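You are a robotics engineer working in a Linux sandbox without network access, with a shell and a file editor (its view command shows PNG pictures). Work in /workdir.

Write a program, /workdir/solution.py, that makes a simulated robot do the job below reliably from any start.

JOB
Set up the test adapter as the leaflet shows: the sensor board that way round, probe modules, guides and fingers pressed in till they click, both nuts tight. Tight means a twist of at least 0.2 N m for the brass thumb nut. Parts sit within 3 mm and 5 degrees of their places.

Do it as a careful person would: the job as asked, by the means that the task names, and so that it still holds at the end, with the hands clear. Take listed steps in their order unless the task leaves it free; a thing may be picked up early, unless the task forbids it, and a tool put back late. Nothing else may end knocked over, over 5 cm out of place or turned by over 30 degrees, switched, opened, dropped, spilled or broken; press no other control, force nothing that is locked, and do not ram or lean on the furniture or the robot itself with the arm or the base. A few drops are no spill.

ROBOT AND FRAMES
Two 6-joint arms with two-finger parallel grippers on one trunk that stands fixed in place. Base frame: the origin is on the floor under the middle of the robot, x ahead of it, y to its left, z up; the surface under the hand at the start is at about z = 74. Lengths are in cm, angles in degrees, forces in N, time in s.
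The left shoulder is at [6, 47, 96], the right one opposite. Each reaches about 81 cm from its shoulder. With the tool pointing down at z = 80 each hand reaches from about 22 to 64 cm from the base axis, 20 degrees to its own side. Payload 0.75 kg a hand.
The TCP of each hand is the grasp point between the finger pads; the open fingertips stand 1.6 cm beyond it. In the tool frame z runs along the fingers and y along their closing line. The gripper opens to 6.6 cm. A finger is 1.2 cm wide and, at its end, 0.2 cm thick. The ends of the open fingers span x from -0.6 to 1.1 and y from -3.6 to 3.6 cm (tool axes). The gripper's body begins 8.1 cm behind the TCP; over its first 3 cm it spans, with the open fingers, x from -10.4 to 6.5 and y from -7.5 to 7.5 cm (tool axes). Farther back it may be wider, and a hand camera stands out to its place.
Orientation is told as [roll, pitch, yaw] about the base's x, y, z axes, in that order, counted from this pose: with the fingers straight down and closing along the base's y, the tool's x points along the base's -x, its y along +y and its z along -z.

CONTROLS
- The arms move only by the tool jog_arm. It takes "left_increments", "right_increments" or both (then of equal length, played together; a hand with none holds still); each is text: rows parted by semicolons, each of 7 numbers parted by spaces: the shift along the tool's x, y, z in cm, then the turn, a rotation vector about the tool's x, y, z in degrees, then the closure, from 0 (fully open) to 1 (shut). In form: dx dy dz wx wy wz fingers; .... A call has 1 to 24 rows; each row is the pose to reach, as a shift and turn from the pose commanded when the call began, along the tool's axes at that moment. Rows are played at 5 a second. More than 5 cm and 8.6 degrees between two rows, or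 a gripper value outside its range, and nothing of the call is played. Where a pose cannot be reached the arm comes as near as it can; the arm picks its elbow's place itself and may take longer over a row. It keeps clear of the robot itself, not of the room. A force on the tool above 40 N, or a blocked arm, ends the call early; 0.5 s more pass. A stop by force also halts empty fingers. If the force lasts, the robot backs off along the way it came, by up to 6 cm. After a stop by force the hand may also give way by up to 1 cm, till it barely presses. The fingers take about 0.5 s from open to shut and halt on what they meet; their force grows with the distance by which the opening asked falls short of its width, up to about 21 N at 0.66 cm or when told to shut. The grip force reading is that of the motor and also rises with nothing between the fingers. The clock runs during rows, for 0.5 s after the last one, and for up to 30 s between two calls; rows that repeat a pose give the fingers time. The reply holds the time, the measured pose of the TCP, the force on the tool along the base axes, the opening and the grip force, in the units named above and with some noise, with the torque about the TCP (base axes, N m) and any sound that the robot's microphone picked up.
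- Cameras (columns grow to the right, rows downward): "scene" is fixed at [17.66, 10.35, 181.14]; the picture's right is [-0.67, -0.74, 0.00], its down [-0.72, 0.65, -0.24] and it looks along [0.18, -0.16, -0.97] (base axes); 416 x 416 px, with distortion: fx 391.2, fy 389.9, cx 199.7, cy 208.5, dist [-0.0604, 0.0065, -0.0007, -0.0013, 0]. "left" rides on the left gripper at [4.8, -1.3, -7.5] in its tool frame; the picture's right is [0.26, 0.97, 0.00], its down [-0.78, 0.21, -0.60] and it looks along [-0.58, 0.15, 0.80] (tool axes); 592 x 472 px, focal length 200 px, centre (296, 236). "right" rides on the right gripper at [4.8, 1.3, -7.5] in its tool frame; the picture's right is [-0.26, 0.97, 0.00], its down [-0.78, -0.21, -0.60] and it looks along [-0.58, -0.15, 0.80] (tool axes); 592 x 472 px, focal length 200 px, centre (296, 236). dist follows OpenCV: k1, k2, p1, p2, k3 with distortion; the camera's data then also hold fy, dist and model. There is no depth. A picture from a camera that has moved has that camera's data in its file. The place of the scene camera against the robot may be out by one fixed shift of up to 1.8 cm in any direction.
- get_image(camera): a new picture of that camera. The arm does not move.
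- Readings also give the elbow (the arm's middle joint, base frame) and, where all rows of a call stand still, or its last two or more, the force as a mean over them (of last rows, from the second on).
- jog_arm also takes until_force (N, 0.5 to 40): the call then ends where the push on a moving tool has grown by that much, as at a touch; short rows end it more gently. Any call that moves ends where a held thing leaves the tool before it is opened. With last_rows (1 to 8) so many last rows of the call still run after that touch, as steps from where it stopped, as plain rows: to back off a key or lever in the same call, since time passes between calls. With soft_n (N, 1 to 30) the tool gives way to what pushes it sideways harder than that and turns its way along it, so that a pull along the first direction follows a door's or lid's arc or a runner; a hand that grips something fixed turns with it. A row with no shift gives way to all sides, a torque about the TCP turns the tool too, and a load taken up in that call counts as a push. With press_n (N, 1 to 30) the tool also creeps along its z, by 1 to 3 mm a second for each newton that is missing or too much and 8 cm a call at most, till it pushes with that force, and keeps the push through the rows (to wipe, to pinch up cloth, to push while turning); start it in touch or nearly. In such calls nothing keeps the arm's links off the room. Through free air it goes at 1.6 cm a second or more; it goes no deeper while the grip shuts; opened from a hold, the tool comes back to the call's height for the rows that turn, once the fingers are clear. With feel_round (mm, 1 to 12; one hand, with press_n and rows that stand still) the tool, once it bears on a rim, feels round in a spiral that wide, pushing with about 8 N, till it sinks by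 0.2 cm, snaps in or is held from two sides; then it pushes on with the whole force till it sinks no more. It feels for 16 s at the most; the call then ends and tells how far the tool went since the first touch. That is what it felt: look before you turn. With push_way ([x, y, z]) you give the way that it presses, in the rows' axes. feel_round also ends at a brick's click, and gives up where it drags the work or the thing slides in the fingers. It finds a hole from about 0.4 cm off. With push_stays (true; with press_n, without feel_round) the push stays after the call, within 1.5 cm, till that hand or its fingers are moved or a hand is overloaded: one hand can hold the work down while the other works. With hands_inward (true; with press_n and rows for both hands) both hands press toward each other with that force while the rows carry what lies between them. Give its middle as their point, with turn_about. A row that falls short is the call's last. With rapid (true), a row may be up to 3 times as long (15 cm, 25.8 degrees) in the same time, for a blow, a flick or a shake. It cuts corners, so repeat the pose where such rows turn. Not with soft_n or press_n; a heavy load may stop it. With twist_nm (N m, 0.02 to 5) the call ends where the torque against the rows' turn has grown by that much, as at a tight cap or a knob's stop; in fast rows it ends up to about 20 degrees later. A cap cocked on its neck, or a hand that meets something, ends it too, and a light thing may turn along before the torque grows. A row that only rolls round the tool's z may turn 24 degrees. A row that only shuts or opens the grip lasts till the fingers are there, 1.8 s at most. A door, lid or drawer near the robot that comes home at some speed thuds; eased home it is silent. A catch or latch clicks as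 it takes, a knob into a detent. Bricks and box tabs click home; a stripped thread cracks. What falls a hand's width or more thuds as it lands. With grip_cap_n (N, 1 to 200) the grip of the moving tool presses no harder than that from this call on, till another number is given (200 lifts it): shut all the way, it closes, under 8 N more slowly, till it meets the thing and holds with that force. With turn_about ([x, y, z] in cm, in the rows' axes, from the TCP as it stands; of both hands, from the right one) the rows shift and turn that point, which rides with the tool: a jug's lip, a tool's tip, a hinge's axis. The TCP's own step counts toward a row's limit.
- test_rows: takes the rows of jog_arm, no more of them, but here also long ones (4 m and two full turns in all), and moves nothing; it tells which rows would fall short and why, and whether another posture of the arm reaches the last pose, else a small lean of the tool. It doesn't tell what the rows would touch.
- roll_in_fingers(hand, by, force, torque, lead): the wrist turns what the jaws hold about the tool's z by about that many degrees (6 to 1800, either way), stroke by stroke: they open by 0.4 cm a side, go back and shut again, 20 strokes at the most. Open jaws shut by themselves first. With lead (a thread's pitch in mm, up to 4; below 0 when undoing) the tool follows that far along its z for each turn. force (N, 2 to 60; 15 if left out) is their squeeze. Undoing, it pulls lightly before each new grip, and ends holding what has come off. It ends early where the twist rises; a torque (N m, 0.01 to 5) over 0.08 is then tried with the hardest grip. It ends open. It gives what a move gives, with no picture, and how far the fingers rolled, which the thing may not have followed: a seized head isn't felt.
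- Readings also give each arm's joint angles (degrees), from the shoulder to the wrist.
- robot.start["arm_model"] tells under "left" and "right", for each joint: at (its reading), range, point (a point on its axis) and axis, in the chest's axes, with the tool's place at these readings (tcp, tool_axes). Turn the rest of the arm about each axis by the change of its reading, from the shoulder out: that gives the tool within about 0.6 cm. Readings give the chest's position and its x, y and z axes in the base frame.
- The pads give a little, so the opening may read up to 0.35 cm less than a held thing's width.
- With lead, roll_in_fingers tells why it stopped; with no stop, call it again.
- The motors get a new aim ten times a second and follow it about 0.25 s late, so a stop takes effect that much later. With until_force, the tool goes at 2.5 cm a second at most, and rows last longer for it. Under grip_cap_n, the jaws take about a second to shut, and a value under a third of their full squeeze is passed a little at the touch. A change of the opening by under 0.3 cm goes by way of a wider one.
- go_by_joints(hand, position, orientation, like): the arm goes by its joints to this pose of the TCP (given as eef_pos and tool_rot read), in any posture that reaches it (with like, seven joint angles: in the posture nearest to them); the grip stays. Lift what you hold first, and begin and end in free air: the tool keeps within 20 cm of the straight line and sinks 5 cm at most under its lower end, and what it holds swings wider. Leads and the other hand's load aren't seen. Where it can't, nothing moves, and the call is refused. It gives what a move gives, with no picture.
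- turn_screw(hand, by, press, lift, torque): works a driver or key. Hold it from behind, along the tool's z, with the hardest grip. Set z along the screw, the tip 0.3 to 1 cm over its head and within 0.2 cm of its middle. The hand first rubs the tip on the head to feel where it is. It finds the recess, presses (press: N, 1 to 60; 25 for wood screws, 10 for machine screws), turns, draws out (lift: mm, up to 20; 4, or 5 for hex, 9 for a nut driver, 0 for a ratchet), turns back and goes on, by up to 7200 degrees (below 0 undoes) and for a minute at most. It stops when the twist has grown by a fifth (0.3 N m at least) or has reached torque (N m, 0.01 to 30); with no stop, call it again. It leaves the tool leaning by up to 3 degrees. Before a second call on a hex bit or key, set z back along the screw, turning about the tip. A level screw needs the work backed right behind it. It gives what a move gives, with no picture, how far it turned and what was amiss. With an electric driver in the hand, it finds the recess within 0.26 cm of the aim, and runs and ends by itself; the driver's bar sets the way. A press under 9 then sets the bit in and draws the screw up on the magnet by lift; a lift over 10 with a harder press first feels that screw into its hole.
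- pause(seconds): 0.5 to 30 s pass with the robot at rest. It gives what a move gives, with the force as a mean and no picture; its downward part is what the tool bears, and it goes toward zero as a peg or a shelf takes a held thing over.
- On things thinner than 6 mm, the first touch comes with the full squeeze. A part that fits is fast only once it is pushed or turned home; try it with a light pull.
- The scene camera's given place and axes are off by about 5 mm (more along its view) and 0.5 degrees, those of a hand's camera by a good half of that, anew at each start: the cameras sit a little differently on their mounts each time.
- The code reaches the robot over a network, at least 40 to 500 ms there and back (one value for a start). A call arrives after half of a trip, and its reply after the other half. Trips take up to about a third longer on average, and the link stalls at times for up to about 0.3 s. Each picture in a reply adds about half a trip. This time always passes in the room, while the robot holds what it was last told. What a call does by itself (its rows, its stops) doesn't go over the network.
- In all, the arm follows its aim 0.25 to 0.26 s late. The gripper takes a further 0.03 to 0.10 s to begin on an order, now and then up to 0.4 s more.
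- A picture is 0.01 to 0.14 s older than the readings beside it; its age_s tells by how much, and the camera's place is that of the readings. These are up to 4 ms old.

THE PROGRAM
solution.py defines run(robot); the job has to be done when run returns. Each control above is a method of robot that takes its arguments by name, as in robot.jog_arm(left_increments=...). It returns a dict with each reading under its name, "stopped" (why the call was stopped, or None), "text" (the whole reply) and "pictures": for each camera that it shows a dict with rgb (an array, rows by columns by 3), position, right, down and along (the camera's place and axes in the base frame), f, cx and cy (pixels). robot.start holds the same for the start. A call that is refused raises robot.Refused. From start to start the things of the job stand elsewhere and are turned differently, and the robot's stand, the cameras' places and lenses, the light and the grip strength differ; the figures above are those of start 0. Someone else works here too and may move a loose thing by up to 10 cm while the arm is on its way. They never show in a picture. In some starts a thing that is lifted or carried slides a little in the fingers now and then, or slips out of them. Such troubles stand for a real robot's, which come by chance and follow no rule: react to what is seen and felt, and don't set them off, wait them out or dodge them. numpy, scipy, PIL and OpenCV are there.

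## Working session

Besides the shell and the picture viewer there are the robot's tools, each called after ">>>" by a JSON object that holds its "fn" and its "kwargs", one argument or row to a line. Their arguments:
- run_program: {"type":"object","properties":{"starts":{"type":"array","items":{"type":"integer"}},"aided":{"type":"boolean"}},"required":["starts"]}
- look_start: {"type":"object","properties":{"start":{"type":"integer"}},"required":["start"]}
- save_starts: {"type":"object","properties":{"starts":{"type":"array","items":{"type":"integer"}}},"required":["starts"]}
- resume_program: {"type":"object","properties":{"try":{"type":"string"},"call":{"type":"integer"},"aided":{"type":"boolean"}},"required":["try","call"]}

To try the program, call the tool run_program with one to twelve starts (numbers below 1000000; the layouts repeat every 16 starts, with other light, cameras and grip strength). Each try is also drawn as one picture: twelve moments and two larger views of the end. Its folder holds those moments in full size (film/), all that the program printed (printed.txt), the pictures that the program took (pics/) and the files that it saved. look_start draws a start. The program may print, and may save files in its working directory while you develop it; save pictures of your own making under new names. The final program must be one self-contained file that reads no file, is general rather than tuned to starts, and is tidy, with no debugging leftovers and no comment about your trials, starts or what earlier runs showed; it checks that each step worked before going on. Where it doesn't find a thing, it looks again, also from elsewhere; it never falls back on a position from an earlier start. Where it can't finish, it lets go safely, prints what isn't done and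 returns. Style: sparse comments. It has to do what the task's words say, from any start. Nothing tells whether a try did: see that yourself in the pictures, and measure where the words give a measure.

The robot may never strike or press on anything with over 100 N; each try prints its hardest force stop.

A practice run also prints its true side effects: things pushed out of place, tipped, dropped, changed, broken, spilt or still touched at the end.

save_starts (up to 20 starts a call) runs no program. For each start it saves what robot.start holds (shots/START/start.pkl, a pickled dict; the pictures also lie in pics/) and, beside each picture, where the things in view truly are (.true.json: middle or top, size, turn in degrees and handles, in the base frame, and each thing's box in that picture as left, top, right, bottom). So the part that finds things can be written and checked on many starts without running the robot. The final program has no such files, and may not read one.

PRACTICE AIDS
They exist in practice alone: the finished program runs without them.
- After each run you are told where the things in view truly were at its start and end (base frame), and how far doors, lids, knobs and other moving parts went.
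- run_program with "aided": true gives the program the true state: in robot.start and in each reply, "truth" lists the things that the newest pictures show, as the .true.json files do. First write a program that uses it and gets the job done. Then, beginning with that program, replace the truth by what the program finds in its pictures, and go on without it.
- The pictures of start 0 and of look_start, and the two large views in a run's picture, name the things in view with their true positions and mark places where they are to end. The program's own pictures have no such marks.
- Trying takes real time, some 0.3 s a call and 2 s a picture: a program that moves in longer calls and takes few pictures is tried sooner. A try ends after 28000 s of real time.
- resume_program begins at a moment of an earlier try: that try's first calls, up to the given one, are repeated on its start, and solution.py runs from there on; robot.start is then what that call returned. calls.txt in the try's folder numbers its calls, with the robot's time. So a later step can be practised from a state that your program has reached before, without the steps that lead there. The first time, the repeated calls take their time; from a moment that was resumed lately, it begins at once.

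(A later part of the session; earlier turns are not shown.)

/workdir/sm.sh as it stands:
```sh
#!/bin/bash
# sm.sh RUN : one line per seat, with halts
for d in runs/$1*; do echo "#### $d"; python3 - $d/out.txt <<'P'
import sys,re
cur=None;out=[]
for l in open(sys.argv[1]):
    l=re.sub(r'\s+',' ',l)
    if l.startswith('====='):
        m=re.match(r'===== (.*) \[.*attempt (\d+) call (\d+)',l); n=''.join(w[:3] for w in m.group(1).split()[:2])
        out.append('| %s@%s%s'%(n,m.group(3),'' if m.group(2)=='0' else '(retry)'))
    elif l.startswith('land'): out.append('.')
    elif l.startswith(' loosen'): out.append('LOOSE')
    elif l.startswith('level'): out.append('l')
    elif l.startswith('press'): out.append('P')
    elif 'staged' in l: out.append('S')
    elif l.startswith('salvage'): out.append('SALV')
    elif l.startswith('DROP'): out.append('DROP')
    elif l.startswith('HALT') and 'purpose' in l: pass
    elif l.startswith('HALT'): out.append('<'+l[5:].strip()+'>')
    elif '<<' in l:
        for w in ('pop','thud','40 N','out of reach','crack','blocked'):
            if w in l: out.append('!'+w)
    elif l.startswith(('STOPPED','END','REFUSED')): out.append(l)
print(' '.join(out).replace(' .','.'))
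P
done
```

>>> {"fn": "run_program", "kwargs": {
  "starts": [48,50,52,55,58,59,62,63],
  "aided": true
}}

```text
start 48: the program ran to its end; ended at 2016 s after 919 calls; force stops 0; side effects: none; picture: runs/053_start48/film.png
truly, at the start (base frame, cm): white board carrier middle [38.7, 26.1, 75.8], turned -106.0 degrees; green sensor board middle [47.1, 23.7, 76.0], turned -106.0 degrees; brown bridge bar middle [54.7, 21.5, 75.7], turned -106.0 degrees; short black sleeve middle [43.7, -11.7, 74.9], turned -129.0 degrees; tall silver sleeve middle [43.5, -0.1, 75.5], turned -101.0 degrees; short black sleeve middle [50.0, 2.5, 74.9], turned -61.0 degrees; tall silver sleeve middle [39.8, -7.6, 75.5], turned -73.0 degrees; red probe module middle [46.1, -18.8, 76.1], turned -107.0 degrees; blue probe module middle [43.3, -28.0, 76.1], turned -107.0 degrees; yellow probe module middle [51.6, -20.5, 76.1], turned -107.0 degrees; yellow probe module middle [50.2, -25.1, 76.1], turned -107.0 degrees; red probe module middle [44.7, -23.4, 76.1], turned -107.0 degrees; blue probe module middle [41.9, -32.6, 76.1], turned -107.0 degrees; black board guide middle [48.9, -29.7, 75.7], turned -107.0 degrees; brass thumb nut middle [62.6, -40.3, 74.7], turned -94.0 degrees; black board guide middle [47.5, -34.3, 75.7], turned -107.0 degrees
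truly, at the end (base frame, cm): white board carrier middle [58.5, -4.2, 78.6], turned -90.0 degrees; green sensor board middle [58.5, -4.1, 79.6], turned -90.0 degrees; brown bridge bar middle [58.5, -4.3, 82.3], turned -90.0 degrees; tall silver sleeve middle [58.6, 5.2, 80.3], turned -115.0 degrees; black board guide middle [58.5, 2.7, 79.3], turned -91.0 degrees; brass thumb nut middle [58.5, -13.7, 83.5], turned -109.0 degrees; black board guide middle [58.5, -11.0, 79.3], turned -90.0 degrees; brass thumb nut middle [58.5, 5.3, 83.5], turned -142.0 degrees; white pressure finger middle [58.5, -0.1, 81.6], turned -74.0 degrees; white pressure finger middle [58.5, -8.5, 81.6], turned -90.0 degrees; orange pressure finger middle [58.5, -4.3, 82.3], turned -99.0 degrees; deep black tote middle [21.0, -86.9, 95.9], turned -90.0 degrees

start 50: the program ran to its end; ended at 1982 s after 944 calls; force stops 0; side effects: none; picture: runs/053_start50/film.png
truly, at the start (base frame, cm): white board carrier middle [39.7, 23.4, 75.8], turned -61.0 degrees; green sensor board middle [47.4, 27.7, 76.0], turned -61.0 degrees; brown bridge bar middle [54.3, 31.6, 75.7], turned -61.0 degrees; short black sleeve middle [49.9, -11.7, 74.9], turned -71.0 degrees; tall silver sleeve middle [40.1, -2.9, 75.5], turned -79.0 degrees; short black sleeve middle [45.7, 6.2, 74.9], turned -89.0 degrees; tall silver sleeve middle [57.3, -20.6, 75.5], turned -90.0 degrees; red probe module middle [39.8, -21.6, 76.1], turned -111.0 degrees; blue probe module middle [36.4, -30.6, 76.1], turned -111.0 degrees; yellow probe module middle [45.2, -23.6, 76.1], turned -111.0 degrees; yellow probe module middle [43.5, -28.1, 76.1], turned -111.0 degrees; red probe module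 middle [38.1, -26.1, 76.1], turned -111.0 degrees; blue probe module middle [34.7, -35.0, 76.1], turned -111.0 degrees; black board guide middle [41.9, -32.6, 75.7], turned -111.0 degrees; brass thumb nut middle [55.5, -31.5, 74.7], turned -77.0 degrees; black board guide middle [40.2, -37.1, 75.7], turned -111.0 degrees
truly, at the end (base frame, cm): white board carrier middle [58.5, -4.1, 78.6], turned 90.0 degrees; green sensor board middle [58.5, -4.1, 79.6], turned -90.0 degrees; brown bridge bar middle [58.5, -4.1, 82.3], turned 90.0 degrees; tall silver sleeve middle [58.6, 5.3, 80.3], turned -68.0 degrees; black board guide middle [58.5, 2.7, 79.3], turned -90.0 degrees; brass thumb nut middle [58.5, 5.3, 83.5], turned -93.0 degrees; black board guide middle [58.5, -11.0, 79.3], turned -90.0 degrees; brass thumb nut middle [58.5, -13.7, 83.5], turned -126.0 degrees; white pressure finger middle [58.5, 0.1, 81.6], turned -68.0 degrees; white pressure finger middle [58.5, -8.3, 81.6], turned -77.0 degrees; orange pressure finger middle [58.5, -4.2, 82.3], turned -73.0 degrees; deep black tote middle [21.0, -86.9, 95.9], turned -90.0 degrees; parts holder middle [39.9, -29.5, 74.6], turned -111.0 degrees; plate rest middle [47.1, 27.6, 74.6], turned -61.0 degrees
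guide: the guide is not where it was
bar: the right arm was stopped on its way

start 52: the program ran to its end; ended at 1788 s after 930 calls; force stops 1, the hardest at 40 N; side effects: none; picture: runs/053_start52/film.png
truly, at the start (base frame, cm): white board carrier middle [50.4, 26.3, 75.8], turned -98.0 degrees; green sensor board middle [59.1, 25.2, 76.0], turned -98.0 degrees; brown bridge bar middle [66.9, 24.1, 75.7], turned -98.0 degrees; short black sleeve middle [46.4, 4.3, 74.9], turned -74.0 degrees; tall silver sleeve middle [57.6, 12.0, 75.5], turned -126.0 degrees; short black sleeve middle [50.5, -8.8, 74.9], turned -120.0 degrees; tall silver sleeve middle [43.8, -13.9, 75.5], turned -85.0 degrees; red probe module middle [41.9, -20.2, 76.1], turned -118.0 degrees; blue probe module middle [37.3, -28.7, 76.1], turned -118.0 degrees; yellow probe module middle [47.0, -23.0, 76.1], turned -118.0 degrees; yellow probe module middle [44.7, -27.2, 76.1], turned -118.0 degrees; red probe module middle [39.6, -24.4, 76.1], turned -118.0 degrees; blue probe module middle [35.1, -32.9, 76.1], turned -118.0 degrees; black board guide middle [42.4, -31.4, 75.7], turned -118.0 degrees; brass thumb nut middle [58.3, -29.0, 74.7], turned -77.0 degrees; black board guide middle [40.2, -35.6, 75.7], turned -118.0 degrees
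truly, at the end (base frame, cm): white board carrier middle [58.5, -4.2, 78.6], turned -90.0 degrees; green sensor board middle [58.5, -4.2, 79.6], turned -90.0 degrees; brown bridge bar middle [58.5, -4.2, 82.3], turned -90.0 degrees; tall silver sleeve middle [58.5, 5.3, 80.3], turned -138.0 degrees; black board guide middle [58.5, 2.7, 79.3], turned -91.0 degrees; brass thumb nut middle [58.5, 5.3, 83.5], turned -93.0 degrees; brass thumb nut middle [58.5, -13.7, 83.5], turned -124.0 degrees; white pressure finger middle [58.5, 0.0, 81.6], turned -92.0 degrees; white pressure finger middle [58.5, -8.4, 81.6], turned -75.0 degrees; orange pressure finger middle [58.5, -4.3, 82.4], turned -69.0 degrees; deep black tote middle [21.0, -86.9, 95.9], turned -90.0 degrees; parts holder middle [41.2, -28.0, 74.6], turned -118.0 degrees
nut: the right arm was stopped on its way

start 55: the program ran to its end; ended at 1741 s after 920 calls; force stops 0; side effects: none; picture: runs/053_start55/film.png
truly, at the start (base frame, cm): white board carrier middle [59.2, 24.3, 75.8], turned -57.0 degrees; green sensor board middle [66.6, 29.2, 76.0], turned -57.0 degrees; brown bridge bar middle [73.2, 33.5, 75.7], turned -57.0 degrees; short black sleeve middle [49.4, -11.4, 74.9], turned -115.0 degrees; tall silver sleeve middle [42.0, -9.0, 75.5], turned -129.0 degrees; short black sleeve middle [49.2, 5.7, 74.9], turned -91.0 degrees; tall silver sleeve middle [48.4, -18.0, 75.5], turned -55.0 degrees; red probe module middle [46.9, -23.5, 76.1], turned -127.0 degrees; blue probe module middle [41.2, -31.2, 76.1], turned -127.0 degrees; yellow probe module middle [51.6, -26.9, 76.1], turned -127.0 degrees; yellow probe module middle [48.7, -30.8, 76.1],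 turned -127.0 degrees; red probe module middle [44.1, -27.3, 76.1], turned -127.0 degrees; blue probe module middle [38.3, -35.0, 76.1], turned -127.0 degrees; black board guide middle [45.8, -34.6, 75.7], turned -127.0 degrees; brass thumb nut middle [58.8, -27.4, 74.7], turned -125.0 degrees; black board guide middle [43.0, -38.5, 75.7], turned -127.0 degrees
truly, at the end (base frame, cm): white board carrier middle [58.5, -4.2, 78.6], turned -90.0 degrees; green sensor board middle [58.5, -4.2, 79.6], turned -90.0 degrees; brown bridge bar middle [58.5, -4.2, 82.3], turned -90.0 degrees; tall silver sleeve middle [58.5, 5.3, 80.3], turned -116.0 degrees; black board guide middle [58.5, 2.7, 79.3], turned -90.0 degrees; brass thumb nut middle [58.5, 5.3, 83.5], turned 163.0 degrees; brass thumb nut middle [58.5, -13.7, 83.5], turned -59.0 degrees; white pressure finger middle [58.5, 0.0, 81.6], turned -91.0 degrees; white pressure finger middle [58.5, -8.4, 81.6], turned -78.0 degrees; orange pressure finger middle [58.5, -4.3, 82.4], turned -73.0 degrees; deep black tote middle [21.0, -86.9, 95.9], turned -90.0 degrees; parts holder middle [44.9, -31.1, 74.6], turned -125.0 degrees

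start 58: the program ran to its end; ended at 1855 s after 886 calls; force stops 0; side effects: none; picture: runs/053_start58/film.png
truly, at the start (base frame, cm): white board carrier middle [39.8, 25.3, 75.8], turned -84.0 degrees; green sensor board middle [48.6, 26.2, 76.0], turned -84.0 degrees; brown bridge bar middle [56.4, 27.0, 75.7], turned -84.0 degrees; short black sleeve middle [53.6, 11.4, 74.9], turned -74.0 degrees; tall silver sleeve middle [46.6, 8.5, 75.5], turned -115.0 degrees; short black sleeve middle [54.2, -18.9, 74.9], turned -79.0 degrees; tall silver sleeve middle [51.4, -1.8, 75.5], turned -90.0 degrees; red probe module middle [37.3, -28.1, 76.1], turned -59.0 degrees; blue probe module middle [42.1, -36.4, 76.1], turned -59.0 degrees; yellow probe module middle [42.3, -25.2, 76.1], turned -59.0 degrees; yellow probe module middle [44.7, -29.3, 76.1], turned -59.0 degrees; red probe module middle [39.7, -32.2, 76.1], turned -59.0 degrees; blue probe module middle [44.6, -40.5, 76.1], turned -59.0 degrees; black board guide middle [47.1, -33.4, 75.7], turned -59.0 degrees; brass thumb nut middle [75.1, -31.2, 74.7], turned -112.0 degrees; black board guide middle [49.6, -37.6, 75.7], turned -59.0 degrees
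truly, at the end (base frame, cm): white board carrier middle [58.5, -4.1, 78.6], turned 90.0 degrees; green sensor board middle [58.5, -4.1, 79.6], turned -90.0 degrees; brown bridge bar middle [58.5, -4.2, 82.3], turned 90.0 degrees; tall silver sleeve middle [58.5, 5.3, 80.3], turned -105.0 degrees; black board guide middle [58.5, 2.7, 79.3], turned -90.0 degrees; brass thumb nut middle [58.5, 5.3, 83.5], turned -120.0 degrees; brass thumb nut middle [58.5, -13.7, 83.5], turned -81.0 degrees; white pressure finger middle [58.5, 0.0, 81.6], turned -114.0 degrees; white pressure finger middle [58.5, -8.4, 81.6], turned -54.0 degrees; orange pressure finger middle [58.5, -4.2, 82.3], turned -40.0 degrees; deep black tote middle [21.0, -86.9, 95.9], turned -90.0 degrees; parts holder middle [43.3, -32.9, 74.6], turned -59.0 degrees
nut: the nut needs another grip

start 59: the program ran to its end; ended at 1403 s after 765 calls; force stops 0; side effects: none; picture: runs/053_start59/film.png
truly, at the start (base frame, cm): white board carrier middle [36.2, 29.0, 75.8], turned -109.0 degrees; green sensor board middle [44.6, 26.1, 76.0], turned -109.0 degrees; brown bridge bar middle [52.0, 23.6, 75.7], turned -109.0 degrees; short black sleeve middle [47.1, -0.1, 74.9], turned -64.0 degrees; tall silver sleeve middle [49.7, 7.3, 75.5], turned -88.0 degrees; short black sleeve middle [47.8, -12.5, 74.9], turned -126.0 degrees; tall silver sleeve middle [42.3, -14.1, 75.5], turned -114.0 degrees; red probe module middle [43.9, -28.4, 76.1], turned -75.0 degrees; blue probe module middle [46.5, -37.6, 76.1], turned -75.0 degrees; yellow probe module middle [49.5, -26.8, 76.1], turned -75.0 degrees; yellow probe module middle [50.8, -31.4, 76.1], turned -75.0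 degrees; red probe module middle [45.2, -33.0, 76.1], turned -75.0 degrees; blue probe module middle [47.7, -42.2, 76.1], turned -75.0 degrees; black board guide middle [52.1, -36.1, 75.7], turned -75.0 degrees; brass thumb nut middle [69.5, -37.9, 74.7], turned -86.0 degrees; black board guide middle [53.3, -40.7, 75.7], turned -75.0 degrees
truly, at the end (base frame, cm): white board carrier middle [58.5, -4.2, 78.6], turned -90.0 degrees; green sensor board middle [58.6, -4.2, 79.6], turned -90.0 degrees; brown bridge bar middle [58.5, -4.2, 82.3], turned -90.0 degrees; short black sleeve middle [58.5, 5.3, 77.1], turned -67.0 degrees; tall silver sleeve middle [58.5, 5.3, 80.3], turned -87.0 degrees; tall silver sleeve middle [58.5, -13.7, 80.3], turned -134.0 degrees; red probe module middle [58.5, 0.5, 77.2], turned 92.0 degrees; black board guide middle [58.5, 2.7, 79.3], turned -90.0 degrees; brass thumb nut middle [66.2, -33.4, 75.2], turned -80.0 degrees; black board guide middle [58.5, -11.0, 79.3], turned -90.0 degrees; brass thumb nut middle [58.5, -13.7, 83.5], turned -59.0 degrees; white pressure finger middle [60.8, -19.4, 77.1], turned -90.0 degrees; white pressure finger middle [60.8, -23.9, 77.1], turned -90.0 degrees; orange pressure finger middle [60.8, -28.4, 77.8], turned -90.0 degrees; deep black tote middle [21.0, -86.9, 95.9], turned -90.0 degrees; parts holder middle [48.4, -34.5, 74.6], turned -75.0 degrees
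nut: the right arm was stopped on its way
nut: the nut is nowhere to be seen
nut: no grip gets at the nut
nut: no grip gets at the nut
nut: no grip gets at the nut
nut: no grip gets at the nut
nut: no grip gets at the nut
nut: no grip gets at the nut
nut: no grip gets at the nut
nut: no grip gets at the nut
nut: no grip gets at the nut
nut: no grip gets at the nut
STOPPED the nut could not be fitted

start 62: the program ran to its end; ended at 1999 s after 888 calls; force stops 0; side effects: none; picture: runs/053_start62/film.png
truly, at the start (base frame, cm): white board carrier middle [42.8, 18.9, 75.8], turned -66.0 degrees; green sensor board middle [50.9, 22.4, 76.0], turned -66.0 degrees; brown bridge bar middle [58.1, 25.6, 75.7], turned -66.0 degrees; short black sleeve middle [44.1, -1.3, 74.9], turned -95.0 degrees; tall silver sleeve middle [42.6, -5.0, 75.5], turned -103.0 degrees; short black sleeve middle [49.2, -13.0, 74.9], turned -84.0 degrees; tall silver sleeve middle [47.2, -18.5, 75.5], turned -58.0 degrees; red probe module middle [36.0, -28.7, 76.1], turned -58.0 degrees; blue probe module middle [41.1, -36.8, 76.1], turned -58.0 degrees; yellow probe module middle [40.9, -25.6, 76.1], turned -58.0 degrees; yellow probe module middle [43.4, -29.6, 76.1], turned -58.0 degrees; red probe module middle [38.5, -32.7, 76.1], turned -58.0 degrees; blue probe module middle [43.6, -40.9, 76.1], turned -58.0 degrees; black board guide middle [46.0, -33.7, 75.7], turned -58.0 degrees; brass thumb nut middle [63.3, -38.0, 74.7], turned -109.0 degrees; black board guide middle [48.5, -37.8, 75.7], turned -58.0 degrees
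truly, at the end (base frame, cm): white board carrier middle [58.4, -4.2, 78.6], turned -90.0 degrees; green sensor board middle [58.4, -4.2, 79.6], turned -90.0 degrees; brown bridge bar middle [58.5, -4.2, 82.3], turned -90.0 degrees; tall silver sleeve middle [58.5, 5.3, 80.3], turned -91.0 degrees; black board guide middle [58.4, 2.7, 79.3], turned -90.0 degrees; brass thumb nut middle [58.5, -13.7, 83.5], turned -109.0 degrees; brass thumb nut middle [58.5, 5.3, 83.5], turned -172.0 degrees; white pressure finger middle [58.5, 0.0, 81.6], turned -102.0 degrees; white pressure finger middle [58.5, -8.4, 81.6], turned -77.0 degrees; orange pressure finger middle [58.5, -4.2, 82.3], turned -54.0 degrees; deep black tote middle [21.0, -86.9, 95.9], turned -90.0 degrees; parts holder middle [42.0, -33.4, 74.6], turned -58.0 degrees
nut: the fingers miss the nut

start 63: the program ran to its end; ended at 2039 s after 953 calls; force stops 0; side effects: none; picture: runs/053_start63/film.png
truly, at the start (base frame, cm): white board carrier middle [40.6, 30.3, 75.8], turned -127.0 degrees; green sensor board middle [47.7, 25.1, 76.0], turned -127.0 degrees; brown bridge bar middle [54.0, 20.3, 75.7], turned -127.0 degrees; short black sleeve middle [42.7, -1.6, 74.9], turned -112.0 degrees; tall silver sleeve middle [41.9, 4.4, 75.5], turned -59.0 degrees; short black sleeve middle [46.6, -5.8, 74.9], turned -118.0 degrees; tall silver sleeve middle [50.9, -3.2, 75.5], turned -83.0 degrees; red probe module middle [47.2, -19.3, 76.1], turned -122.0 degrees; blue probe module middle [42.2, -27.4, 76.1], turned -122.0 degrees; yellow probe module middle [52.2, -22.3, 76.1], turned -122.0 degrees; yellow probe module middle [49.6, -26.4, 76.1], turned -122.0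 degrees; red probe module middle [44.7, -23.3, 76.1], turned -122.0 degrees; blue probe module middle [39.7, -31.5, 76.1], turned -122.0 degrees; black board guide middle [47.1, -30.5, 75.7], turned -122.0 degrees; brass thumb nut middle [67.0, -40.6, 74.7], turned -102.0 degrees; black board guide middle [44.6, -34.6, 75.7], turned -122.0 degrees
truly, at the end (base frame, cm): white board carrier middle [58.5, -4.2, 78.6], turned -90.0 degrees; green sensor board middle [58.5, -4.2, 79.6], turned -90.0 degrees; brown bridge bar middle [58.5, -4.2, 82.3], turned 90.0 degrees; tall silver sleeve middle [58.5, 5.3, 80.3], turned -55.0 degrees; tall silver sleeve middle [58.5, -13.7, 80.3], turned -107.0 degrees; black board guide middle [58.5, 2.7, 79.3], turned -90.0 degrees; brass thumb nut middle [58.5, 5.3, 83.5], turned -143.0 degrees; black board guide middle [58.5, -11.0, 79.3], turned -90.0 degrees; brass thumb nut middle [58.5, -13.7, 83.5], turned -65.0 degrees; white pressure finger middle [58.5, 0.0, 81.6], turned 7.0 degrees; white pressure finger middle [58.5, -8.4, 81.6], turned -98.0 degrees; orange pressure finger middle [58.5, -4.2, 82.3], turned -99.0 degrees; deep black tote middle [21.0, -86.9, 95.9], turned -90.0 degrees; parts holder middle [45.7, -26.9, 74.6], turned -123.0 degrees
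carrier: the left arm was stopped on its way
white finger: the white finger has turned too far in the fingers
white finger: the white finger has turned too far in the fingers
```

```bash
cd /workdir; ./sm.sh 053; for s in 50 52 59 62 63; do echo "--- $s"; grep -n -B4 "HALT" runs/053_start$s/out.txt | cut -c1-230 | head -24; done
```

```text
#### runs/053_start48
| redpro@28. | blupro@54. | yelpro@91. | yelpro@119. | redpro@145. | blupro@170. | shosle@201. | shosle@228. | car@259. l | gui@294. | gui@316 S. | senboa@363. | talsle@392. | talsle@422. | bar@446 S. l P | nut@509. | nut@638.. | whifin@824. | orafin@857. | whifin@890. END calls 919 
#### runs/053_start50
| redpro@48. | blupro@81. | yelpro@113. | yelpro@145. | redpro@174. | blupro@208. | shosle@245. | shosle@272. | car@300. l | gui@332. | gui@355 S <the guide is not where it was> | gui@377(retry). | senboa@413. | talsle@432. | talsle@460. | bar@486 S <the right arm was stopped on its way> | bar@517(retry). l | nut@556. | nut@683. | whifin@854. | orafin@884. | whifin@912. END calls 944 
#### runs/053_start52
| redpro@28. | blupro@62. | yelpro@85. | yelpro@115.. | redpro@160. | blupro@196. | shosle@224. | shosle@254. | car@284. l | gui@311. | gui@342 S. | senboa@387 !pop. !pop | secgui@414 P | secgui@424 P | talsle@440. | talsle@464.. | bar@505 S. l | nut@552. | nut@665. !40 N <the right arm was stopped on its way> | nut@690(retry). | whifin@835. | orafin@869. | whifin@898. END calls 930 
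#### runs/053_start55
| redpro@44. | blupro@78. | yelpro@111. | yelpro@138. | redpro@167. | blupro@195. | shosle@226. | shosle@249. | car@281. l | gui@312. | gui@343 S. | senboa@387. | talsle@409. | talsle@435.. | bar@472. l P | nut@519. | nut@646. | whifin@837. | orafin@862. | whifin@891. END calls 920 
#### runs/053_start58
| redpro@31. | blupro@66. | yelpro@99. | yelpro@129. | redpro@158. | blupro@185. | shosle@218. | shosle@244.. | car@285. l l l | gui@323. | gui@352 S. | senboa@392. | talsle@421. | talsle@451. | bar@480 S. l | nut@525. | nut@615 <the nut needs another grip> | nut@618(retry). | whifin@796. | orafin@830. | whifin@856. END calls 886 
#### runs/053_start59
| redpro@44. | blupro@85. | yelpro@116. | yelpro@148. | redpro@173. | blupro@201. | shosle@232.. | shosle@270. | car@301. l | gui@337. | gui@360 S. | senboa@403. !pop | secgui@432 P | talsle@444. | talsle@470. | bar@495. l | nut@520. | nut@661 <the right arm was stopped on its way> | nut@674(retry) <the nut is nowhere to be seen> | nut@723(retry) <no grip gets at the nut> | nut@744(retry) <no grip gets at the nut> | nut@746(retry) <no grip gets at the nut> | nut@748(retry) <no grip gets at the nut> | nut@750(retry) <no grip gets at the nut> | nut@752(retry) <no grip gets at the nut> | nut@754(retry) <no grip gets at the nut> | nut@756(retry) <no grip gets at the nut> | nut@758(retry) <no grip gets at the nut> | nut@760(retry) <no grip gets at the nut> STOPPED the nut could not be fitted  END calls 765 
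#### runs/053_start62
| redpro@52. | blupro@83. | yelpro@110. | yelpro@141. | redpro@167. | blupro@199. | shosle@235. | shosle@262. | car@292. l | gui@326. | gui@351 S. | senboa@393. | talsle@418.. | talsle@456. | bar@482 S. l | nut@533. | nut@632. <the fingers miss the nut> | nut@665(retry) | whifin@802. | orafin@830. | whifin@856. END calls 888 
#### runs/053_start63
| redpro@33. | blupro@62. | yelpro@93. | yelpro@125. | redpro@151. | blupro@179. | shosle@209.. | shosle@242. | car@270 <the left arm was stopped on its way> | car@284(retry). l | gui@323. | gui@348 S. !pop LOOSE P | senboa@419. | talsle@441. | talsle@476. | bar@501. l | nut@528. | nut@652. | whifin@790. <the white finger has turned too far in the fingers> | whifin@815(retry) <the white finger has turned too far in the fingers> | whifin@820(retry). | orafin@869. | whifin@904. LOOSE END calls 953 
--- 50
414-plan guide direct 2.52 ('left', -69.6, 43)
415-go right [ 24. -56. 100.] floor 81.0 least 1.00 wanted 0.90 22
416-go left [42.15 -9.52 80.71] floor 81.0 least 1.00 wanted 0.90 28
417-sight guide share 0.01 n 0 tint 0.00 [ 0.   -0.34  0.   -0.   -0.    0.37] #78
418:HALT the guide is not where it was
--
564-grip 3.54 of 3.60 [ 0.1   0.14  0.08  0.13 -0.24  0.18]
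565-  held 0.70 0.70 n 119 [ 0.06  0.02 -0.01 -0.    0.23  0.17] 3.54 #105
566-go right [59.05 -8.54 88.95] floor 89.0 least 1.98 wanted 1.00 39
567-   << 517 jog_arm stopped in row 18 (right hand): the held thing left the tool; the commanded pose is now the measured one stopped in row 18 (right hand): the held thing left the tool; the commanded pose is now the measured on
568:HALT the right arm was stopped on its way
--- 52
709-  base [0. 0. 0. 0. 0. 0.]
710-  held 0.73 0.85 n 40 [-0.11  0.    0.19  0.    3.45 -0.  ] 2.3 #112
711-   seen [ 0.1   0.11 -0.04] lean 3.3
712-   << 690 jog_arm stopped in row 5 (right hand): the force on the tool passed its limit at 40 N (the readings are from after the stop); the commanded pose is now the measured one stopped in row 5 (right hand): the force on the
713:HALT the right arm was stopped on its way
--- 59
709-grip 2.43 of 2.50 [ 0.03  0.19 -0.09  0.29  0.02 -0.05]
710-  held 0.68 0.68 n 31 [ 0.02 -0.   -0.24 -0.01 -0.26  0.01] 2.43 #118
711-go right [58.18  5.54 88.67] floor 94.0 least 0.17 wanted 0.97 27
712-   << 674 jog_arm stopped in row 13 (right hand): the held thing left the tool; the commanded pose is now the measured one stopped in row 13 (right hand): the held thing left the tool; the commanded pose is now the measured on
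713:HALT the right arm was stopped on its way
--
824-  cand nut 1 [32.79 12.7  75.25] yaw -135 score 0.33 share 0.00 n 0
825-  cand nut 0 [32.55 12.98 74.  ] yaw 0 score 0.33 share 0.00 n 0
826-  cand nut 2 [32.54 12.85 75.4 ] yaw 0 score 0.33 share 0.00 n 0
827-  spot 0.00 #133 TRUE [66.2, -33.4, 75.2] y-80 t90
828:HALT the nut is nowhere to be seen
--
879-  cand nut 0 [ 73.08 -23.81  74.  ] yaw 0 score 0.36 share 0.54 n 12
880-  cand nut 2 [ 73.53 -29.92  75.4 ] yaw 0 score 0.36 share 0.72 n 15
881-  cand nut 0 [ 73.16 -30.    74.  ] yaw 0 score 0.35 share 0.61 n 15
882-  spot 1.08 (2, array([ 73.24, -23.8 ,  74.72])) #139 TRUE [66.2, -33.4, 75.2] y-80 t90
883:HALT no grip gets at the nut
884-===== nut [0.  9.5 6.6] attempt 3 call 744
885:HALT no grip gets at the nut
886-===== nut [0.  9.5 6.6] attempt 4 call 746
887:HALT no grip gets at the nut
888-===== nut [0.  9.5 6.6] attempt 5 call 748
889:HALT no grip gets at the nut
890-===== nut [0.  9.5 6.6] attempt 6 call 750
--- 62
696-go left [58.57  5.51 88.28] floor 81.0 least 1.00 wanted 0.90 25
697-  base [0. 0. 0. 0. 0. 0.]
698-stroke 0 h 0.84 0.84 share 0.84 #127
699-   hover [-0.03  0.04  1.72] slant 0.00 -1.6
700:HALT the fingers miss the nut
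--- 63
330-grip 4.87 of 5.04 [ 0.19 -0.02  0.06 -0.22 -0.27 -0.07]
331-  held 0.75 0.75 n 134 [ 0.01 -0.    0.13 -0.12  0.94  0.06] 4.87 #56
332-go left [57.79  4.49 88.82] floor 86.0 least 1.46 wanted 1.00 20
333-   << 284 jog_arm stopped in row 12 (left hand): the held thing left the tool; the commanded pose is now the measured one stopped in row 12 (left hand): the held thing left the tool; the commanded pose is now the measured one
334:HALT the left arm was stopped on its way
--
823-  base [0. 0. 0. 0. 0. 0.]
824-  host 0.75 [-0.05  0.02 -0.    0.05 -0.01  0.07]
825-  held 0.66 0.80 n 21 [ -0.23   0.     0.14  -0.01 -12.89   0.01] 1.44 #122
826-   seen [ 0.36  0.2  -1.46] lean 11.2
827:HALT the white finger has turned too far in the fingers
--
830-go right [58.1  -0.03 90.9 ] floor 0.0 least 1.66 wanted 1.00 10
831-  base [-0.02 -0.02 -0.05 -0.04  0.01  0.01]
832-  host 0.79 [-0.08 -0.    0.03  0.01  0.01  0.09]
833-  held 0.81 0.81 n 36 [ -0.22   0.     0.14  -0.02 -11.67   0.01] 1.44 #124
834:HALT the white finger has turned too far in the fingers
```

```bash
cd /workdir; sed -n '700,760p' runs/053_start59/out.txt | cut -c1-200; grep -n "  spot" runs/053_start59/out.txt | tail -22 | cut -c1-150; grep -n "^found" runs/053_start59/out.txt
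```

```text
    tw 0.30 2 2.4 [22.6, 14.7, -5.2]
CHECKPOINT s15 call 661 t 1230.3
cpu 65 wall 1093
===== nut [0.  9.5 6.6] attempt 0 call 661
plan nut direct 3.04 ('right', 0, 51)
go right [ 69.36 -37.81  80.2 ] floor 89.0 least 0.51 wanted 0.41 25
sight nut share 0.64 n 40 tint 0.99 [ 0.13  0.14  0.03  0.01 -0.    0.  ] #117
   hover [0.18 0.19 1.61] slant 0.20 1.6
   hover [0.04 0.16 1.72] slant 0.20 2.7
grip 2.43 of 2.50 [ 0.03  0.19 -0.09  0.29  0.02 -0.05]
  held 0.68 0.68 n 31 [ 0.02 -0.   -0.24 -0.01 -0.26  0.01] 2.43 #118
go right [58.18  5.54 88.67] floor 94.0 least 0.17 wanted 0.97 27
   << 674 jog_arm stopped in row 13 (right hand): the held thing left the tool; the commanded pose is now the measured one stopped in row 13 (right hand): the held thing left the tool; the commanded p
HALT the right arm was stopped on its way
===== nut [0.  9.5 6.6] attempt 1 call 674
go right [ 62.91 -31.87  88.73] floor 81.0 least 1.00 wanted 0.90 16
  cand nut 1 [ 73.   -22.76  75.25] yaw -90 score 0.41 share 0.72 n 5
  cand nut 1 [ 73.15 -22.95  75.25] yaw -105 score 0.41 share 0.60 n 4
  cand nut 1 [ 72.56 -22.32  75.25] yaw -45 score 0.41 share 0.00 n 0
  cand nut 2 [ 72.56 -22.6   75.4 ] yaw 0 score 0.41 share 0.61 n 6
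  cand nut 0 [ 72.23 -22.76  74.  ] yaw 0 score 0.41 share 0.65 n 6
  cand nut 1 [ 75.04 -40.05  75.25] yaw -90 score 0.34 share 0.00 n 0
  cand nut 1 [ 75.01 -40.29  75.25] yaw -105 score 0.34 share 0.00 n 0
  cand nut 1 [ 74.82 -39.91  75.25] yaw -75 score 0.34 share 0.00 n 0
  cand nut 0 [ 74.44 -40.18  74.  ] yaw 0 score 0.34 share 0.00 n 0
  cand nut 2 [ 74.81 -40.2   75.4 ] yaw 0 score 0.31 share 0.00 n 0
  spot 1.14 (1, array([ 72.24, -22.79,  75.25])) #119 TRUE [66.2, -33.4, 75.2] y-80 t90
go right [ 56.26 -31.33  88.01] floor 81.0 least 1.00 wanted 0.90 6
  cand nut 1 [ 64.55 -38.25  75.25] yaw 90 score 0.33 share 0.00 n 0
  cand nut 1 [ 65.91 -38.91  75.25] yaw -150 score 0.33 share 0.00 n 0
  cand nut 1 [ 66.2  -38.23  75.25] yaw -75 score 0.33 share 0.00 n 0
  cand nut 0 [ 65.89 -38.38  74.  ] yaw 0 score 0.33 share 0.00 n 0
  cand nut 2 [ 66.18 -38.53  75.4 ] yaw 0 score 0.32 share 0.00 n 0
  spot 0.00 #120 TRUE [66.2, -33.4, 75.2] y-80 t90
go right [ 64.87 -40.81  88.01] floor 81.0 least 1.00 wanted 0.90 8
  cand nut 1 [ 73.49 -50.44  75.25] yaw -90 score 0.32 share 0.00 n 0
  cand nut 1 [ 71.85 -50.13  75.25] yaw 75 score 0.32 share 0.00 n 0
  cand nut 1 [ 72.3  -49.46  75.25] yaw 30 score 0.32 share 0.00 n 0
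  cand nut 2 [ 73.25 -50.74  75.4 ] yaw 0 score 0.32 share 0.00 n 0
  cand nut 0 [ 73.16 -50.47  74.  ] yaw 0 score 0.32 share 0.00 n 0
  spot 0.00 #121 TRUE [66.2, -33.4, 75.2] y-80 t90
go right [ 63.35 -22.52  88.73] floor 81.0 least 1.00 wanted 0.90 9
  cand nut 1 [ 72.2  -32.04  75.25] yaw -30 score 0.39 share 0.51 n 12
  cand nut 1 [ 71.12 -33.27  75.25] yaw 150 score 0.38 share 0.42 n 8
  cand nut 1 [ 72.24 -32.15  75.25] yaw -45 score 0.37 share 0.45 n 10
  cand nut 2 [ 72.1  -33.66  75.4 ] yaw 0 score 0.34 share 0.54 n 10
  cand nut 0 [ 72.08 -32.44  74.  ] yaw 0 score 0.34 share 0.50 n 13
  spot 0.89 (1, array([ 71.75, -32.81,  75.25])) #122 TRUE [66.2, -33.4, 75.2] y-80 t90
go right [ 63.44 -33.41  90.44] floor 81.0 least 1.00 wanted 0.90 10
  cand nut 1 [ 71.57 -30.29  75.25] yaw 15 score 0.41 share 0.65 n 8
  cand nut 1 [ 72.03 -31.86  75.25] yaw -165 score 0.41 share 0.49 n 10
  cand nut 1 [ 71.81 -30.13  75.25] yaw 0 score 0.40 share 0.65 n 13
  cand nut 1 [ 72.25 -24.44  75.25] yaw -150 score 0.37 share 0.60 n 9
  cand nut 1 [ 71.41 -23.06  75.25] yaw 30 score 0.37 share 0.59 n 11
  cand nut 2 [ 72.44 -30.77  75.4 ] yaw 0 score 0.37 share 0.57 n 10
  cand nut 0 [ 72.1  -31.08  74.  ] yaw 0 score 0.36 share 0.56 n 12
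  cand nut 1 [ 72.41 -24.44  75.25] yaw -135 score 0.36 share 0.54 n 9
  cand nut 2 [ 72.3  -23.07  75.4 ] yaw 0 score 0.33 share 0.49 n 5
  cand nut 0 [ 72.   -23.25  74.  ] yaw 0 score 0.33 share 0.44 n 8
  spot 1.06 (1, array([ 71.85, -30.9 ,  75.25])) #123 TRUE [66.2, -33.4, 75.2] y-80 t90
go right [ 63.29 -37.81  88.01] floor 81.0 least 1.00 wanted 0.90 9
104:  spot 1.88 (0, array([ 69.75, -37.21,  74.67])) #24 TRUE [69.5, -37.9, 74.7] y-86 t0
726:  spot 1.14 (1, array([ 72.24, -22.79,  75.25])) #119 TRUE [66.2, -33.4, 75.2] y-80 t90
733:  spot 0.00 #120 TRUE [66.2, -33.4, 75.2] y-80 t90
740:  spot 0.00 #121 TRUE [66.2, -33.4, 75.2] y-80 t90
747:  spot 0.89 (1, array([ 71.75, -32.81,  75.25])) #122 TRUE [66.2, -33.4, 75.2] y-80 t90
759:  spot 1.06 (1, array([ 71.85, -30.9 ,  75.25])) #123 TRUE [66.2, -33.4, 75.2] y-80 t90
766:  spot 0.00 #124 TRUE [66.2, -33.4, 75.2] y-80 t90
768:  spot 0.00 #125 TRUE [66.2, -33.4, 75.2] y-80 t90
774:  spot 0.00 #126 TRUE [66.2, -33.4, 75.2] y-80 t90
781:  spot 0.00 #127 TRUE [66.2, -33.4, 75.2] y-80 t90
788:  spot 0.00 #128 TRUE [66.2, -33.4, 75.2] y-80 t90
795:  spot 0.00 #129 TRUE [66.2, -33.4, 75.2] y-80 t90
805:  spot 0.00 #130 TRUE [66.2, -33.4, 75.2] y-80 t90
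816:  spot 0.00 #131 TRUE [66.2, -33.4, 75.2] y-80 t90
822:  spot 0.00 #132 TRUE [66.2, -33.4, 75.2] y-80 t90
827:  spot 0.00 #133 TRUE [66.2, -33.4, 75.2] y-80 t90
842:  spot 1.16 (1, array([ 71.64, -31.32,  75.25])) #134 TRUE [66.2, -33.4, 75.2] y-80 t90
849:  spot 1.33 (1, array([ 72.27, -30.64,  75.24])) #135 TRUE [66.2, -33.4, 75.2] y-80 t90
856:  spot 0.00 #136 TRUE [66.2, -33.4, 75.2] y-80 t90
863:  spot 0.00 #137 TRUE [66.2, -33.4, 75.2] y-80 t90
870:  spot 1.00 (1, array([ 71.31, -33.09,  75.25])) #138 TRUE [66.2, -33.4, 75.2] y-80 t90
882:  spot 1.08 (2, array([ 73.24, -23.8 ,  74.72])) #139 TRUE [66.2, -33.4, 75.2] y-80 t90
5:found base [58.78 -4.38 76.2 ] 0.0
19:found leaflet [ 65.63 -14.22  74.  ] 0.2
21:found tray [ 47.32 -33.9   74.  ] 15.6
24:found finger stand [ 60.52 -23.52  74.  ] -0.0
27:found carrier [35.98 28.68 75.2 ] -20.7
29:found sensor board [44.02 26.46 75.2 ] -19.5
31:found bar [51.7  24.42 75.2 ] -18.6
33:found nut [ 70.22 -42.11  74.  ] 0.0
48:found short sleeve [ 47.76 -12.05  74.  ] -0.0
59:found tall sleeve [ 42.24 -13.71  74.  ] 0.0
87:found short sleeve [47.07  0.5  74.  ] 0.0
92:found tall sleeve [49.62  7.88 73.99] -0.0
105:found nut [ 69.71 -37.21  74.01] 0.0
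107:found plate rack [43.79 26.41 74.  ] -19.6
```

```bash
cd /workdir; sed -n '690,735p' runs/053_start52/out.txt | cut -c1-200; echo; sed -n '672,712p' runs/053_start62/out.txt | cut -c1-200
```

```text
CHECKPOINT s15 call 665 t 1259.7
cpu 68 wall 1093
===== nut [0.  9.5 6.6] attempt 0 call 665
plan nut direct 2.49 ('right', 0, 51)
go right [ 56.88 -28.74  80.2 ] floor 81.0 least 1.00 wanted 0.90 20
sight nut share 0.89 n 57 tint 0.82 [ 0.58 -0.51 -0.   -0.01 -0.01 -0.  ] #109
   hover [-0.04 -0.18  1.92] slant 0.00 4.3
   hover [ 0.1  -0.04  1.93] slant 0.00 4.3
grip 2.33 of 2.50 [ 0.01 -0.08 -0.16  0.08  0.1  -0.29]
  held 0.84 0.84 n 38 [-0.16  0.01 -0.02  0.02 -0.46 -0.02] 2.33 #110
go right [57.69  4.97 88.67] floor 86.0 least 1.40 wanted 1.00 18
  base [0. 0. 0. 0. 0. 0.]
  held 0.87 0.87 n 40 [-0.16  0.   -0.    0.01  0.09 -0.01] 2.33 #111
   hover [-0.3  -0.15  0.08] slant 0.01 3.2
   hover [-0.26 -0.11  0.22] slant 0.01 4.1
   hover [-0.1   0.07  0.45] slant 0.01 2.1
   hover [-0.08  0.03  0.16] slant 0.01 2.2
land (0, 0) [0.11 0.07 0.12] 6.3 [ 0.11 -0.29 -0.2 ]
   push 4 0 [0.09 0.05 0.09] 7.9
  base [0. 0. 0. 0. 0. 0.]
  held 0.73 0.85 n 40 [-0.11  0.    0.19  0.    3.45 -0.  ] 2.3 #112
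   seen [ 0.1   0.11 -0.04] lean 3.3
   << 690 jog_arm stopped in row 5 (right hand): the force on the tool passed its limit at 40 N (the readings are from after the stop); the commanded pose is now the measured one stopped in row 5 (rig
HALT the right arm was stopped on its way
===== nut [0.  9.5 6.6] attempt 1 call 690
  held 0.80 0.80 n 37 [-0.1   0.01  0.19  0.   -2.52 -0.01] 2.3 #113
go right [ 37.12 -10.51  78.78] floor 81.0 least -0.11 wanted -0.17 18
  held 0.61 0.85 n 38 [ -0.24   0.01   0.31   0.01 -18.95  -0.01] 2.3 #114
   hover [ 0.13 -0.19  0.71] slant 0.00 3.9
put [ 0.03  0.1  -0.01  0.28 -0.03 -0.22] [-3.6, -3.8, 6.4]
  release 3.90 3.91
plan nut direct 0.75 ('left', 0, 27)
go right [ 24. -56. 100.] floor 81.0 least 1.00 wanted 0.90 22
go left [38.26 -9.56 80.28] floor 81.0 least 1.00 wanted 0.90 28
sight nut share 0.87 n 48 tint 1.00 [ 0.16 -0.08  0.01 -0.01 -0.    0.  ] #115
   hover [-0.14 -0.1   1.74] slant 0.10 2.8
   hover [-0.1  -0.    1.79] slant 0.10 4.0
grip 2.32 of 2.50 [-0.02 -0.02 -0.17 -0.1  -0.13 -0.19]
  held 0.89 0.89 n 39 [-0.06 -0.01 -0.14 -0.   -1.15  0.  ] 2.32 #116
go left [58.11  5.62 88.72] floor 81.0 least 1.50 wanted 1.00 13
  base [-0.02  0.01  0.   -0.04  0.03 -0.07]
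  held 0.90 0.90 n 40 [-0.07 -0.01 -0.13 -0.01 -1.71  0.  ] 2.3 #117
   hover [-0.07 -0.09  0.4 ] slant 0.00 1.4
   hover [-0.06 -0.01 -0.49] slant 0.00 0.7
land (0, 0) [-0.06 -0.   -0.51] -0.6 [ 0.02  0.17 -0.16]
  base [-0.02  0.01 -0.   -0.01  0.02 -0.04]

===== nut [0.  9.5 6.6] attempt 0 call 632
plan nut direct 2.84 ('right', 0, 51)
go right [ 69.26 -35.15  80.2 ] floor 81.0 least 1.00 wanted 0.90 21
sight nut share 0.78 n 55 tint 0.96 [ 0.28 -1.13  0.06  0.01 -0.02 -0.01] #121
go right [ 69.53 -36.28  80.26] floor 0.0 least 1.00 wanted 0.90 3
sight nut share 0.89 n 58 tint 0.93 [-0.06 -0.06  0.03  0.   -0.   -0.  ] #122
   hover [-0.06 -0.01  1.71] slant 0.20 3.0
grip 2.46 of 2.50 [ 0.05 -0.05  0.07  0.26  0.33 -0.58]
  held 0.85 0.85 n 46 [-0.01  0.02  0.11  0.   -0.75 -0.01] 2.46 #123
go right [58.3   4.86 88.87] floor 81.0 least 1.09 wanted 1.00 19
  base [0. 0. 0. 0. 0. 0.]
  held 0.88 0.88 n 47 [ 0.01  0.01  0.11  0.01 -0.22 -0.02] 2.46 #124
   hover [-0.09  0.05  0.46] slant 0.01 2.5
   hover [-0.03 -0.03  0.61] slant 0.01 2.0
land (0, 0) [-0.03 -0.03 -0.63] 2.9 [-0.01  0.16  0.08]
  base [0. 0. 0. 0. 0. 0.]
  held 0.90 0.90 n 49 [ 0.    0.02  0.12  0.01 -0.27 -0.02] 2.46 #125
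   seen [-0.01 -0.04 -0.66] lean 0.1
  lower 0.80 [-0.03 -0.01  0.78 -0.1   0.08  0.08] [0.0, 1.4, 4.3]
  release 3.90 3.96
  base [0. 0. 0. 0. 0. 0.]
examine ['0.87', '0.88', '0.88'] 53 tint 1.00 [ 0.04  0.03  0.69 -0.26 -0.6   0.  ] [] #126
tighten left 31 -3.2040683541459316 -73.20406835414593
go right [ 24. -56. 100.] floor 81.0 least 1.00 wanted 0.90 27
go left [58.57  5.51 88.28] floor 81.0 least 1.00 wanted 0.90 25
  base [0. 0. 0. 0. 0. 0.]
stroke 0 h 0.84 0.84 share 0.84 #127
   hover [-0.03  0.04  1.72] slant 0.00 -1.6
HALT the fingers miss the nut
===== nut [0.  9.5 6.6] attempt 1 call 665
  base [-0.01 -0.   -0.01  0.02  0.02  0.05]
examine ['0.81', '0.85', '0.86'] 54 tint 1.00 [ 0.08 -0.02  0.73 -0.07 -1.65 -0.  ] [] #128
tighten left 31 -3.204223224072088 -73.20422322407208
go left [58.62  5.43 88.31] floor 89.0 least 1.00 wanted 0.89 45
  base [0. 0. 0. 0. 0. 0.]
stroke 0 h 0.81 0.81 share 0.88 #129
   hover [ 0.13 -0.06  2.23] slant 0.00 0.9
False
False
False
  base [0. 0. 0. 0. 0. 0.]
```

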